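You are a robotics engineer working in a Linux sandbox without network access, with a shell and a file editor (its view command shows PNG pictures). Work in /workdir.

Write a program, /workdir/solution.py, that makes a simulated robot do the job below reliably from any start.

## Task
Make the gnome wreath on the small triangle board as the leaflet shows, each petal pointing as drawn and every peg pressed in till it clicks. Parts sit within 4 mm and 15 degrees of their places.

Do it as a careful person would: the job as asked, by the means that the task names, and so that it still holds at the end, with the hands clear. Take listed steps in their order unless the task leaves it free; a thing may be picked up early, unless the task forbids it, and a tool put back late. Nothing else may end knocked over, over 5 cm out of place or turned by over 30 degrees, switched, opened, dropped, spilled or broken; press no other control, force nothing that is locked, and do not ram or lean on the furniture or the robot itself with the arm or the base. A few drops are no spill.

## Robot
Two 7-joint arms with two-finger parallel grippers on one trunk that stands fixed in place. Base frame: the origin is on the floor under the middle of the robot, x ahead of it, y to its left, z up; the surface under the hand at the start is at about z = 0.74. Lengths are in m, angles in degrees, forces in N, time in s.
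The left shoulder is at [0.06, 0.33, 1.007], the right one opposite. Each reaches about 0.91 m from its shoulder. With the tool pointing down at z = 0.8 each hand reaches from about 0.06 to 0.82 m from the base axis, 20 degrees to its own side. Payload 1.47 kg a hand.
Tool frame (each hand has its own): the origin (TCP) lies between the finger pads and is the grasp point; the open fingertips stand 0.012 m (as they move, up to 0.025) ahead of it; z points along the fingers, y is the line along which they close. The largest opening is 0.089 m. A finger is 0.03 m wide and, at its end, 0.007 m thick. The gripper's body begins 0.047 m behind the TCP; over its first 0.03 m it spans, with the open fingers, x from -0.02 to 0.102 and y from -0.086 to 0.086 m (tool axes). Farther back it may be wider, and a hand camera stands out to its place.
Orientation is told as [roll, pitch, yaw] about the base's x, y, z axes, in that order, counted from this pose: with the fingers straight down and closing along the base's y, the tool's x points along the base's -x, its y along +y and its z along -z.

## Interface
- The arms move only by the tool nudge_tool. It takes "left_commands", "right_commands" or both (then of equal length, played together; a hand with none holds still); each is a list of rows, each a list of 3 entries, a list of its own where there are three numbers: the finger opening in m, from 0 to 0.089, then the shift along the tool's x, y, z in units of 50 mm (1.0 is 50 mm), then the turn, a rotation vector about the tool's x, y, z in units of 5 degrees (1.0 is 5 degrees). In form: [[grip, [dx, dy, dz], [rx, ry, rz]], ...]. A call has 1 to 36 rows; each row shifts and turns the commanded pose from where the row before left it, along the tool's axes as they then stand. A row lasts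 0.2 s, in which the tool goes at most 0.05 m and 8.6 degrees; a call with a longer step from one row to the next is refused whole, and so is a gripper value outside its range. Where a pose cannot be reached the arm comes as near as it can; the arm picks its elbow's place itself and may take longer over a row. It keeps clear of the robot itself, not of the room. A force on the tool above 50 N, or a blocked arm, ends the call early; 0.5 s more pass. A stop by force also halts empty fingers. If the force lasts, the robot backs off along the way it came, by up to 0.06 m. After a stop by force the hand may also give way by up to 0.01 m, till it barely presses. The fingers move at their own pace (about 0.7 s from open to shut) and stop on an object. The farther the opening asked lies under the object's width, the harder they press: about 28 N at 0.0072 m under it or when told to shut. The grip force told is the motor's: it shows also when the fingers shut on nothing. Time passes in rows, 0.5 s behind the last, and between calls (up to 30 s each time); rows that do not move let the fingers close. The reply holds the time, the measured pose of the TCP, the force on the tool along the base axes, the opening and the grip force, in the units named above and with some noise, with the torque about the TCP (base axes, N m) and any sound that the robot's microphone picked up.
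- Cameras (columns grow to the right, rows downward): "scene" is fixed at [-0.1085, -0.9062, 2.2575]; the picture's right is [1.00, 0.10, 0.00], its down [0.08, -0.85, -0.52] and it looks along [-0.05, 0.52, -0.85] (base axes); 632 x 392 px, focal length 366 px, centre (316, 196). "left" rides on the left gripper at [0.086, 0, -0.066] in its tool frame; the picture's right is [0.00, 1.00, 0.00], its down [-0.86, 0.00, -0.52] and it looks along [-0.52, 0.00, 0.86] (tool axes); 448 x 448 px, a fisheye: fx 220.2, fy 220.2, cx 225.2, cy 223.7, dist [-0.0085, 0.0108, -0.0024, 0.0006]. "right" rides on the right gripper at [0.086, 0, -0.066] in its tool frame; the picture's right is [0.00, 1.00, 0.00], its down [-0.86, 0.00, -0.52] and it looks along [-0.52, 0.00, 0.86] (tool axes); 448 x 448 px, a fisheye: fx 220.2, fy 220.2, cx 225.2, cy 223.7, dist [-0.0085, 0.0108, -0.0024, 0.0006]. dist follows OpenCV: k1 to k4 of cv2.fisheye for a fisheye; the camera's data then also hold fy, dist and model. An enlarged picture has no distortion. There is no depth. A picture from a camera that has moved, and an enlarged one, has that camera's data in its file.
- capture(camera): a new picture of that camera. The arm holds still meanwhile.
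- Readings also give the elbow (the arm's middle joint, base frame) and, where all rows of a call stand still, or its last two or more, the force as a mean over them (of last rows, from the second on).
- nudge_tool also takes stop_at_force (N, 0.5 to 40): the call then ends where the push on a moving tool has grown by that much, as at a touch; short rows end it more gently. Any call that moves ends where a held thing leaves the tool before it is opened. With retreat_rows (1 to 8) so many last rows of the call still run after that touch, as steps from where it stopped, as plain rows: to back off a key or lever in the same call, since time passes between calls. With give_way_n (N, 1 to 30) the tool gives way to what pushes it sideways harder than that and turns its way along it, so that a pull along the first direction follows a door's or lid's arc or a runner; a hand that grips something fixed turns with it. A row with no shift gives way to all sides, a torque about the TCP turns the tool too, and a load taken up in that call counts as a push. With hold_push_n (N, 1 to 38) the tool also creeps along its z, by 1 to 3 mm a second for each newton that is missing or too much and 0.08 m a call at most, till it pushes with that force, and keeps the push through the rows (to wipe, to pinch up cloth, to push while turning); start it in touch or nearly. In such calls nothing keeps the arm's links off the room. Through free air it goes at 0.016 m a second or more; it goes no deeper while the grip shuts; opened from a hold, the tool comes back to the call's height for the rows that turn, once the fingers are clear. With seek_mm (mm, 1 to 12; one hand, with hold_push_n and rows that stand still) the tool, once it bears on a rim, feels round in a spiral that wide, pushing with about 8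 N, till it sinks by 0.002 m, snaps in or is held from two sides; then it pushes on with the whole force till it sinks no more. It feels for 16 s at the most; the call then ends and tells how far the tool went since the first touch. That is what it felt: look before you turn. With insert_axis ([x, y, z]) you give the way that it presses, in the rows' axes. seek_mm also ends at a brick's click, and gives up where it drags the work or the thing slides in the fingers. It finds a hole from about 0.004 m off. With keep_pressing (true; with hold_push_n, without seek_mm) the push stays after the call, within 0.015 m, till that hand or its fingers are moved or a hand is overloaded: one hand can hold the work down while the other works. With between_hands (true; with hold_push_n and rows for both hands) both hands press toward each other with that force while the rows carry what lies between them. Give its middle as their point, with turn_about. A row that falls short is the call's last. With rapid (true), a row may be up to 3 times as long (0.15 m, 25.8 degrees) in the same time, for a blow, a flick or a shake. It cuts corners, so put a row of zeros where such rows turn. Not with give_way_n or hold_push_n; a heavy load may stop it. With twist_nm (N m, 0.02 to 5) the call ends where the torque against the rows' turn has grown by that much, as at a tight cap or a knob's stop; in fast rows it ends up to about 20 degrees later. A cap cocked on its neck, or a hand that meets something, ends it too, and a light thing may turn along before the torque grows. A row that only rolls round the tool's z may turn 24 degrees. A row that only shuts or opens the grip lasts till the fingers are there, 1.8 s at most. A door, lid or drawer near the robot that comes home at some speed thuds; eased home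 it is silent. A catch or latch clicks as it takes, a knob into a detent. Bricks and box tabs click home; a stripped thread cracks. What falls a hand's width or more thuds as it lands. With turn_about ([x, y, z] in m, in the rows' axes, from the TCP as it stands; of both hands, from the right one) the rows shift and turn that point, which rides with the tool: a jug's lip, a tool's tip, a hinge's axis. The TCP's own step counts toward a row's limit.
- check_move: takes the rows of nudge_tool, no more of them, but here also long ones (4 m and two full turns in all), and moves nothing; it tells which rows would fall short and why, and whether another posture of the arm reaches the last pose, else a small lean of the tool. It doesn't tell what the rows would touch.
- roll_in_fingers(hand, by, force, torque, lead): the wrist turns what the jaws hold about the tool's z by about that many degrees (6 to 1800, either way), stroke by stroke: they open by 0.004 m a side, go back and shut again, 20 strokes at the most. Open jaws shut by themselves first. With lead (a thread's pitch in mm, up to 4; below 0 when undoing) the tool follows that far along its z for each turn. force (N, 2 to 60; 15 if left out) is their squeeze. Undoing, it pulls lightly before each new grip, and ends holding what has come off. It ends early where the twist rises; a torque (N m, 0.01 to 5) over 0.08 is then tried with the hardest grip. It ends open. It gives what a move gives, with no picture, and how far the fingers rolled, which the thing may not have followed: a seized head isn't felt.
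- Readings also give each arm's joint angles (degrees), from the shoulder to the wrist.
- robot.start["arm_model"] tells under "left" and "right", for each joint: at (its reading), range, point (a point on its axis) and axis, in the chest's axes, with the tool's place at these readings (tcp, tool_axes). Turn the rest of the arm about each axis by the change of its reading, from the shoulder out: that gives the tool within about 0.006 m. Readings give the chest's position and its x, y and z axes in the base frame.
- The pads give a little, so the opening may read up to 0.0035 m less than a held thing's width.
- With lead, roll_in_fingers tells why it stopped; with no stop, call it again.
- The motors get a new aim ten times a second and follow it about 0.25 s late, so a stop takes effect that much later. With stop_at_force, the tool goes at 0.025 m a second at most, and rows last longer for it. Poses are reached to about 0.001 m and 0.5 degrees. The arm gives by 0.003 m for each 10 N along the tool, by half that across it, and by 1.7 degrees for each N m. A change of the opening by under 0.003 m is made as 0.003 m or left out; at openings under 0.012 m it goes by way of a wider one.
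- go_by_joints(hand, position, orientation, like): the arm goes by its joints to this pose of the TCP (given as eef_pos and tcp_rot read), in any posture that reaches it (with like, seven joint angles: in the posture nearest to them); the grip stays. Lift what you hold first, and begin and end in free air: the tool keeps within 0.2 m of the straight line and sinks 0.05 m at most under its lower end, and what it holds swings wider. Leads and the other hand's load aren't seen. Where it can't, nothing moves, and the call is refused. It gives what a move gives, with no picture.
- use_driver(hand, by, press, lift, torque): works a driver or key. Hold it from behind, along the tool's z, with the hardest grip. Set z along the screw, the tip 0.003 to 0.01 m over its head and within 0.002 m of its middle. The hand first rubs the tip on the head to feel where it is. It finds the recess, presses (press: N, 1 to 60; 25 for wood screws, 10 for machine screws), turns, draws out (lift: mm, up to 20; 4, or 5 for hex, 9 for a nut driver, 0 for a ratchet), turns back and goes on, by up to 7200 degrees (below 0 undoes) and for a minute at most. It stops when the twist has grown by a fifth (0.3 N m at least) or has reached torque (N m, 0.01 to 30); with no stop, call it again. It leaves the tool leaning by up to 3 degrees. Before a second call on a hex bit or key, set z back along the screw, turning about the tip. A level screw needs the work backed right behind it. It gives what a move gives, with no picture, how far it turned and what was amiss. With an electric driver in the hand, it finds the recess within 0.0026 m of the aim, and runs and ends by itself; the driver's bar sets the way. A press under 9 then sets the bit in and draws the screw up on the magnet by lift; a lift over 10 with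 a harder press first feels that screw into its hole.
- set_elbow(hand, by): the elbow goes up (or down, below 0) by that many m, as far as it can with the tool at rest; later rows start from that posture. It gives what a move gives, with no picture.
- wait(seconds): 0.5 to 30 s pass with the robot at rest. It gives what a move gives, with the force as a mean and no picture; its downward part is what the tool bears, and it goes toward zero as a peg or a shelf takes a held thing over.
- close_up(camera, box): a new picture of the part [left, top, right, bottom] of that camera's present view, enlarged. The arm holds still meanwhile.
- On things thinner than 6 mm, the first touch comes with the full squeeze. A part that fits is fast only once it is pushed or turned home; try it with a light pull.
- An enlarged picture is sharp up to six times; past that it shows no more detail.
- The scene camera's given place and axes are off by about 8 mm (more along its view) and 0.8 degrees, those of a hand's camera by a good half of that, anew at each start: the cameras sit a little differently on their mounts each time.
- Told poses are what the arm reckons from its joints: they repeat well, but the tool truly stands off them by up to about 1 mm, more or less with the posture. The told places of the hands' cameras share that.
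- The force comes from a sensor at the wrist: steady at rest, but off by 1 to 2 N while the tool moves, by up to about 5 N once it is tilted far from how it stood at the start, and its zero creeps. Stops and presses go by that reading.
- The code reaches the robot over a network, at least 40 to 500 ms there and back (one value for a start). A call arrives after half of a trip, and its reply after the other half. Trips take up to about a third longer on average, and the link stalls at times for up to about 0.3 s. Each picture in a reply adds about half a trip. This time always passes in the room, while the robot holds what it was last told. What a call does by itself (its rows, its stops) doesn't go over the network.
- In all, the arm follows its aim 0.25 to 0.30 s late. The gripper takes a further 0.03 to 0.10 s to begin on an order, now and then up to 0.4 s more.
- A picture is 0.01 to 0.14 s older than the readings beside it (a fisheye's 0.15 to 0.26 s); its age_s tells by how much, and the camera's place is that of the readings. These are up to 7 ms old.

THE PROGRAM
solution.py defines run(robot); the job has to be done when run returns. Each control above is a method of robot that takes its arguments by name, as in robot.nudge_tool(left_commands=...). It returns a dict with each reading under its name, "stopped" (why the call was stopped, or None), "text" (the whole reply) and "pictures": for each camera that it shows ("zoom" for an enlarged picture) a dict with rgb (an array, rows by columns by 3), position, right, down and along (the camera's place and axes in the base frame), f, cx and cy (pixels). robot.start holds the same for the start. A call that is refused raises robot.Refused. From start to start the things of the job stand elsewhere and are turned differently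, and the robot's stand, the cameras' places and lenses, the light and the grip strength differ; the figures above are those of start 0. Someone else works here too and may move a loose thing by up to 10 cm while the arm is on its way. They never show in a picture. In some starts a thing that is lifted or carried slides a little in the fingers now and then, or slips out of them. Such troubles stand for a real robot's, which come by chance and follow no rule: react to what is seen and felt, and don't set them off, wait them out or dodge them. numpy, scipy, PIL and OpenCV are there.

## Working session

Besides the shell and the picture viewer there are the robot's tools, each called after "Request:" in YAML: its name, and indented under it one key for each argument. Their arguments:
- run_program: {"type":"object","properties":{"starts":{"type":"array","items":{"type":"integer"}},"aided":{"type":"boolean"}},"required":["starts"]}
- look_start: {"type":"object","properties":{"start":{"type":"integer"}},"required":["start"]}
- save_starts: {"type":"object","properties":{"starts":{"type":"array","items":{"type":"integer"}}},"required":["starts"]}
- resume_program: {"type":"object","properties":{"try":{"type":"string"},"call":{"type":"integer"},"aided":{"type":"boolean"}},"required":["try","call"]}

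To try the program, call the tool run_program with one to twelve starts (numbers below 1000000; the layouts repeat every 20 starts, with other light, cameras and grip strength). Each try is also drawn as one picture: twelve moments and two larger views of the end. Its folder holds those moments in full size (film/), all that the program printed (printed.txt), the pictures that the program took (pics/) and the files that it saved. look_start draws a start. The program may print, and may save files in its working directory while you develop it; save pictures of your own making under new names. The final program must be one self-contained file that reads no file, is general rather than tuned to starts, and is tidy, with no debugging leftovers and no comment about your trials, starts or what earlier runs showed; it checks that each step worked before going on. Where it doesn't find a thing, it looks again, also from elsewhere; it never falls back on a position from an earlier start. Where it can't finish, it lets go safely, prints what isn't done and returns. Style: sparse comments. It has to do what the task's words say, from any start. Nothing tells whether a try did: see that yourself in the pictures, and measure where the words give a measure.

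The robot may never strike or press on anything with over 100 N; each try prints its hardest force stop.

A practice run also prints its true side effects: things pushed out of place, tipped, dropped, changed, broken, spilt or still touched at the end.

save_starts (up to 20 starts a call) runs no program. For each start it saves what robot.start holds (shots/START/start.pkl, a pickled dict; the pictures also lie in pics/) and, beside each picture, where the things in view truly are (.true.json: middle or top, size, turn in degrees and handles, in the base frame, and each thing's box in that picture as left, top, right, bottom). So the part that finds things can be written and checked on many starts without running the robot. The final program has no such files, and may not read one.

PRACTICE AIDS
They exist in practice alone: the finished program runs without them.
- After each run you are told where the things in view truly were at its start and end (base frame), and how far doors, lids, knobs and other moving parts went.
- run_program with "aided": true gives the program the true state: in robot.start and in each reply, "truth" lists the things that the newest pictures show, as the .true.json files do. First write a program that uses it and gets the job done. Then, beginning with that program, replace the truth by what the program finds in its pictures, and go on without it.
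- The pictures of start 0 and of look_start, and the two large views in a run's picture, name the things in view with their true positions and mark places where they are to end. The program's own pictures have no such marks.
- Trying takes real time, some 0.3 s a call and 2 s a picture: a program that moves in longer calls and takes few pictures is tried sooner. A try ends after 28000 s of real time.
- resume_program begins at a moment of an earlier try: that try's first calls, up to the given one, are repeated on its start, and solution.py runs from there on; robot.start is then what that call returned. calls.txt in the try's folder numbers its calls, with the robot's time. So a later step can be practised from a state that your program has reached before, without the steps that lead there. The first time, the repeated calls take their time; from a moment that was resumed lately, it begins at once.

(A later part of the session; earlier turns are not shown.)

View /workdir/tmp/end039_zoom.png

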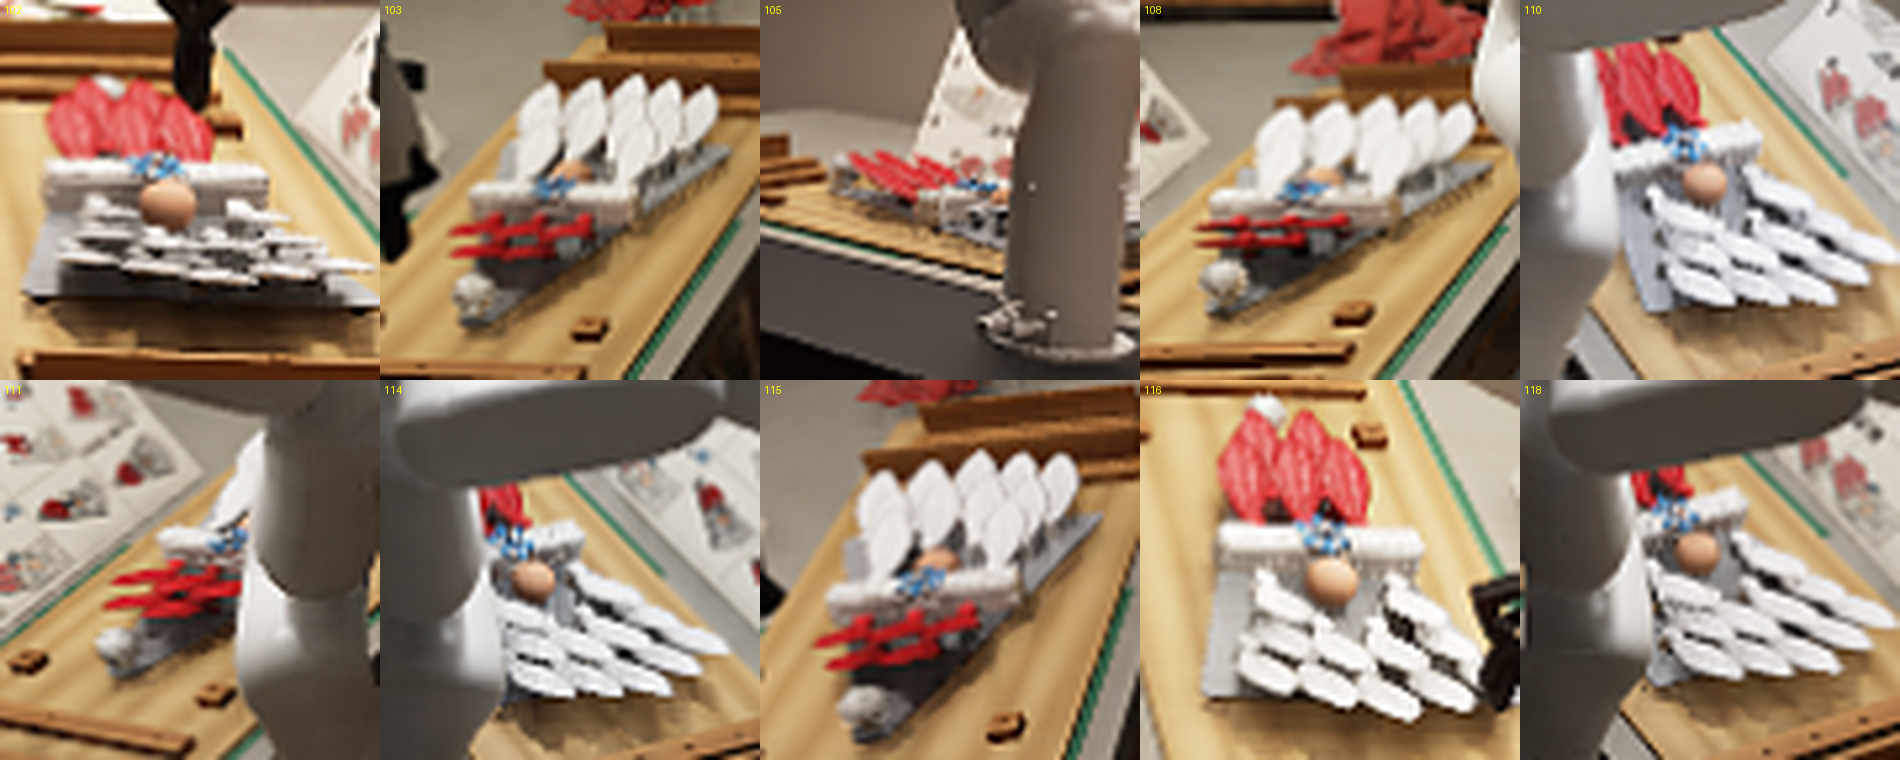

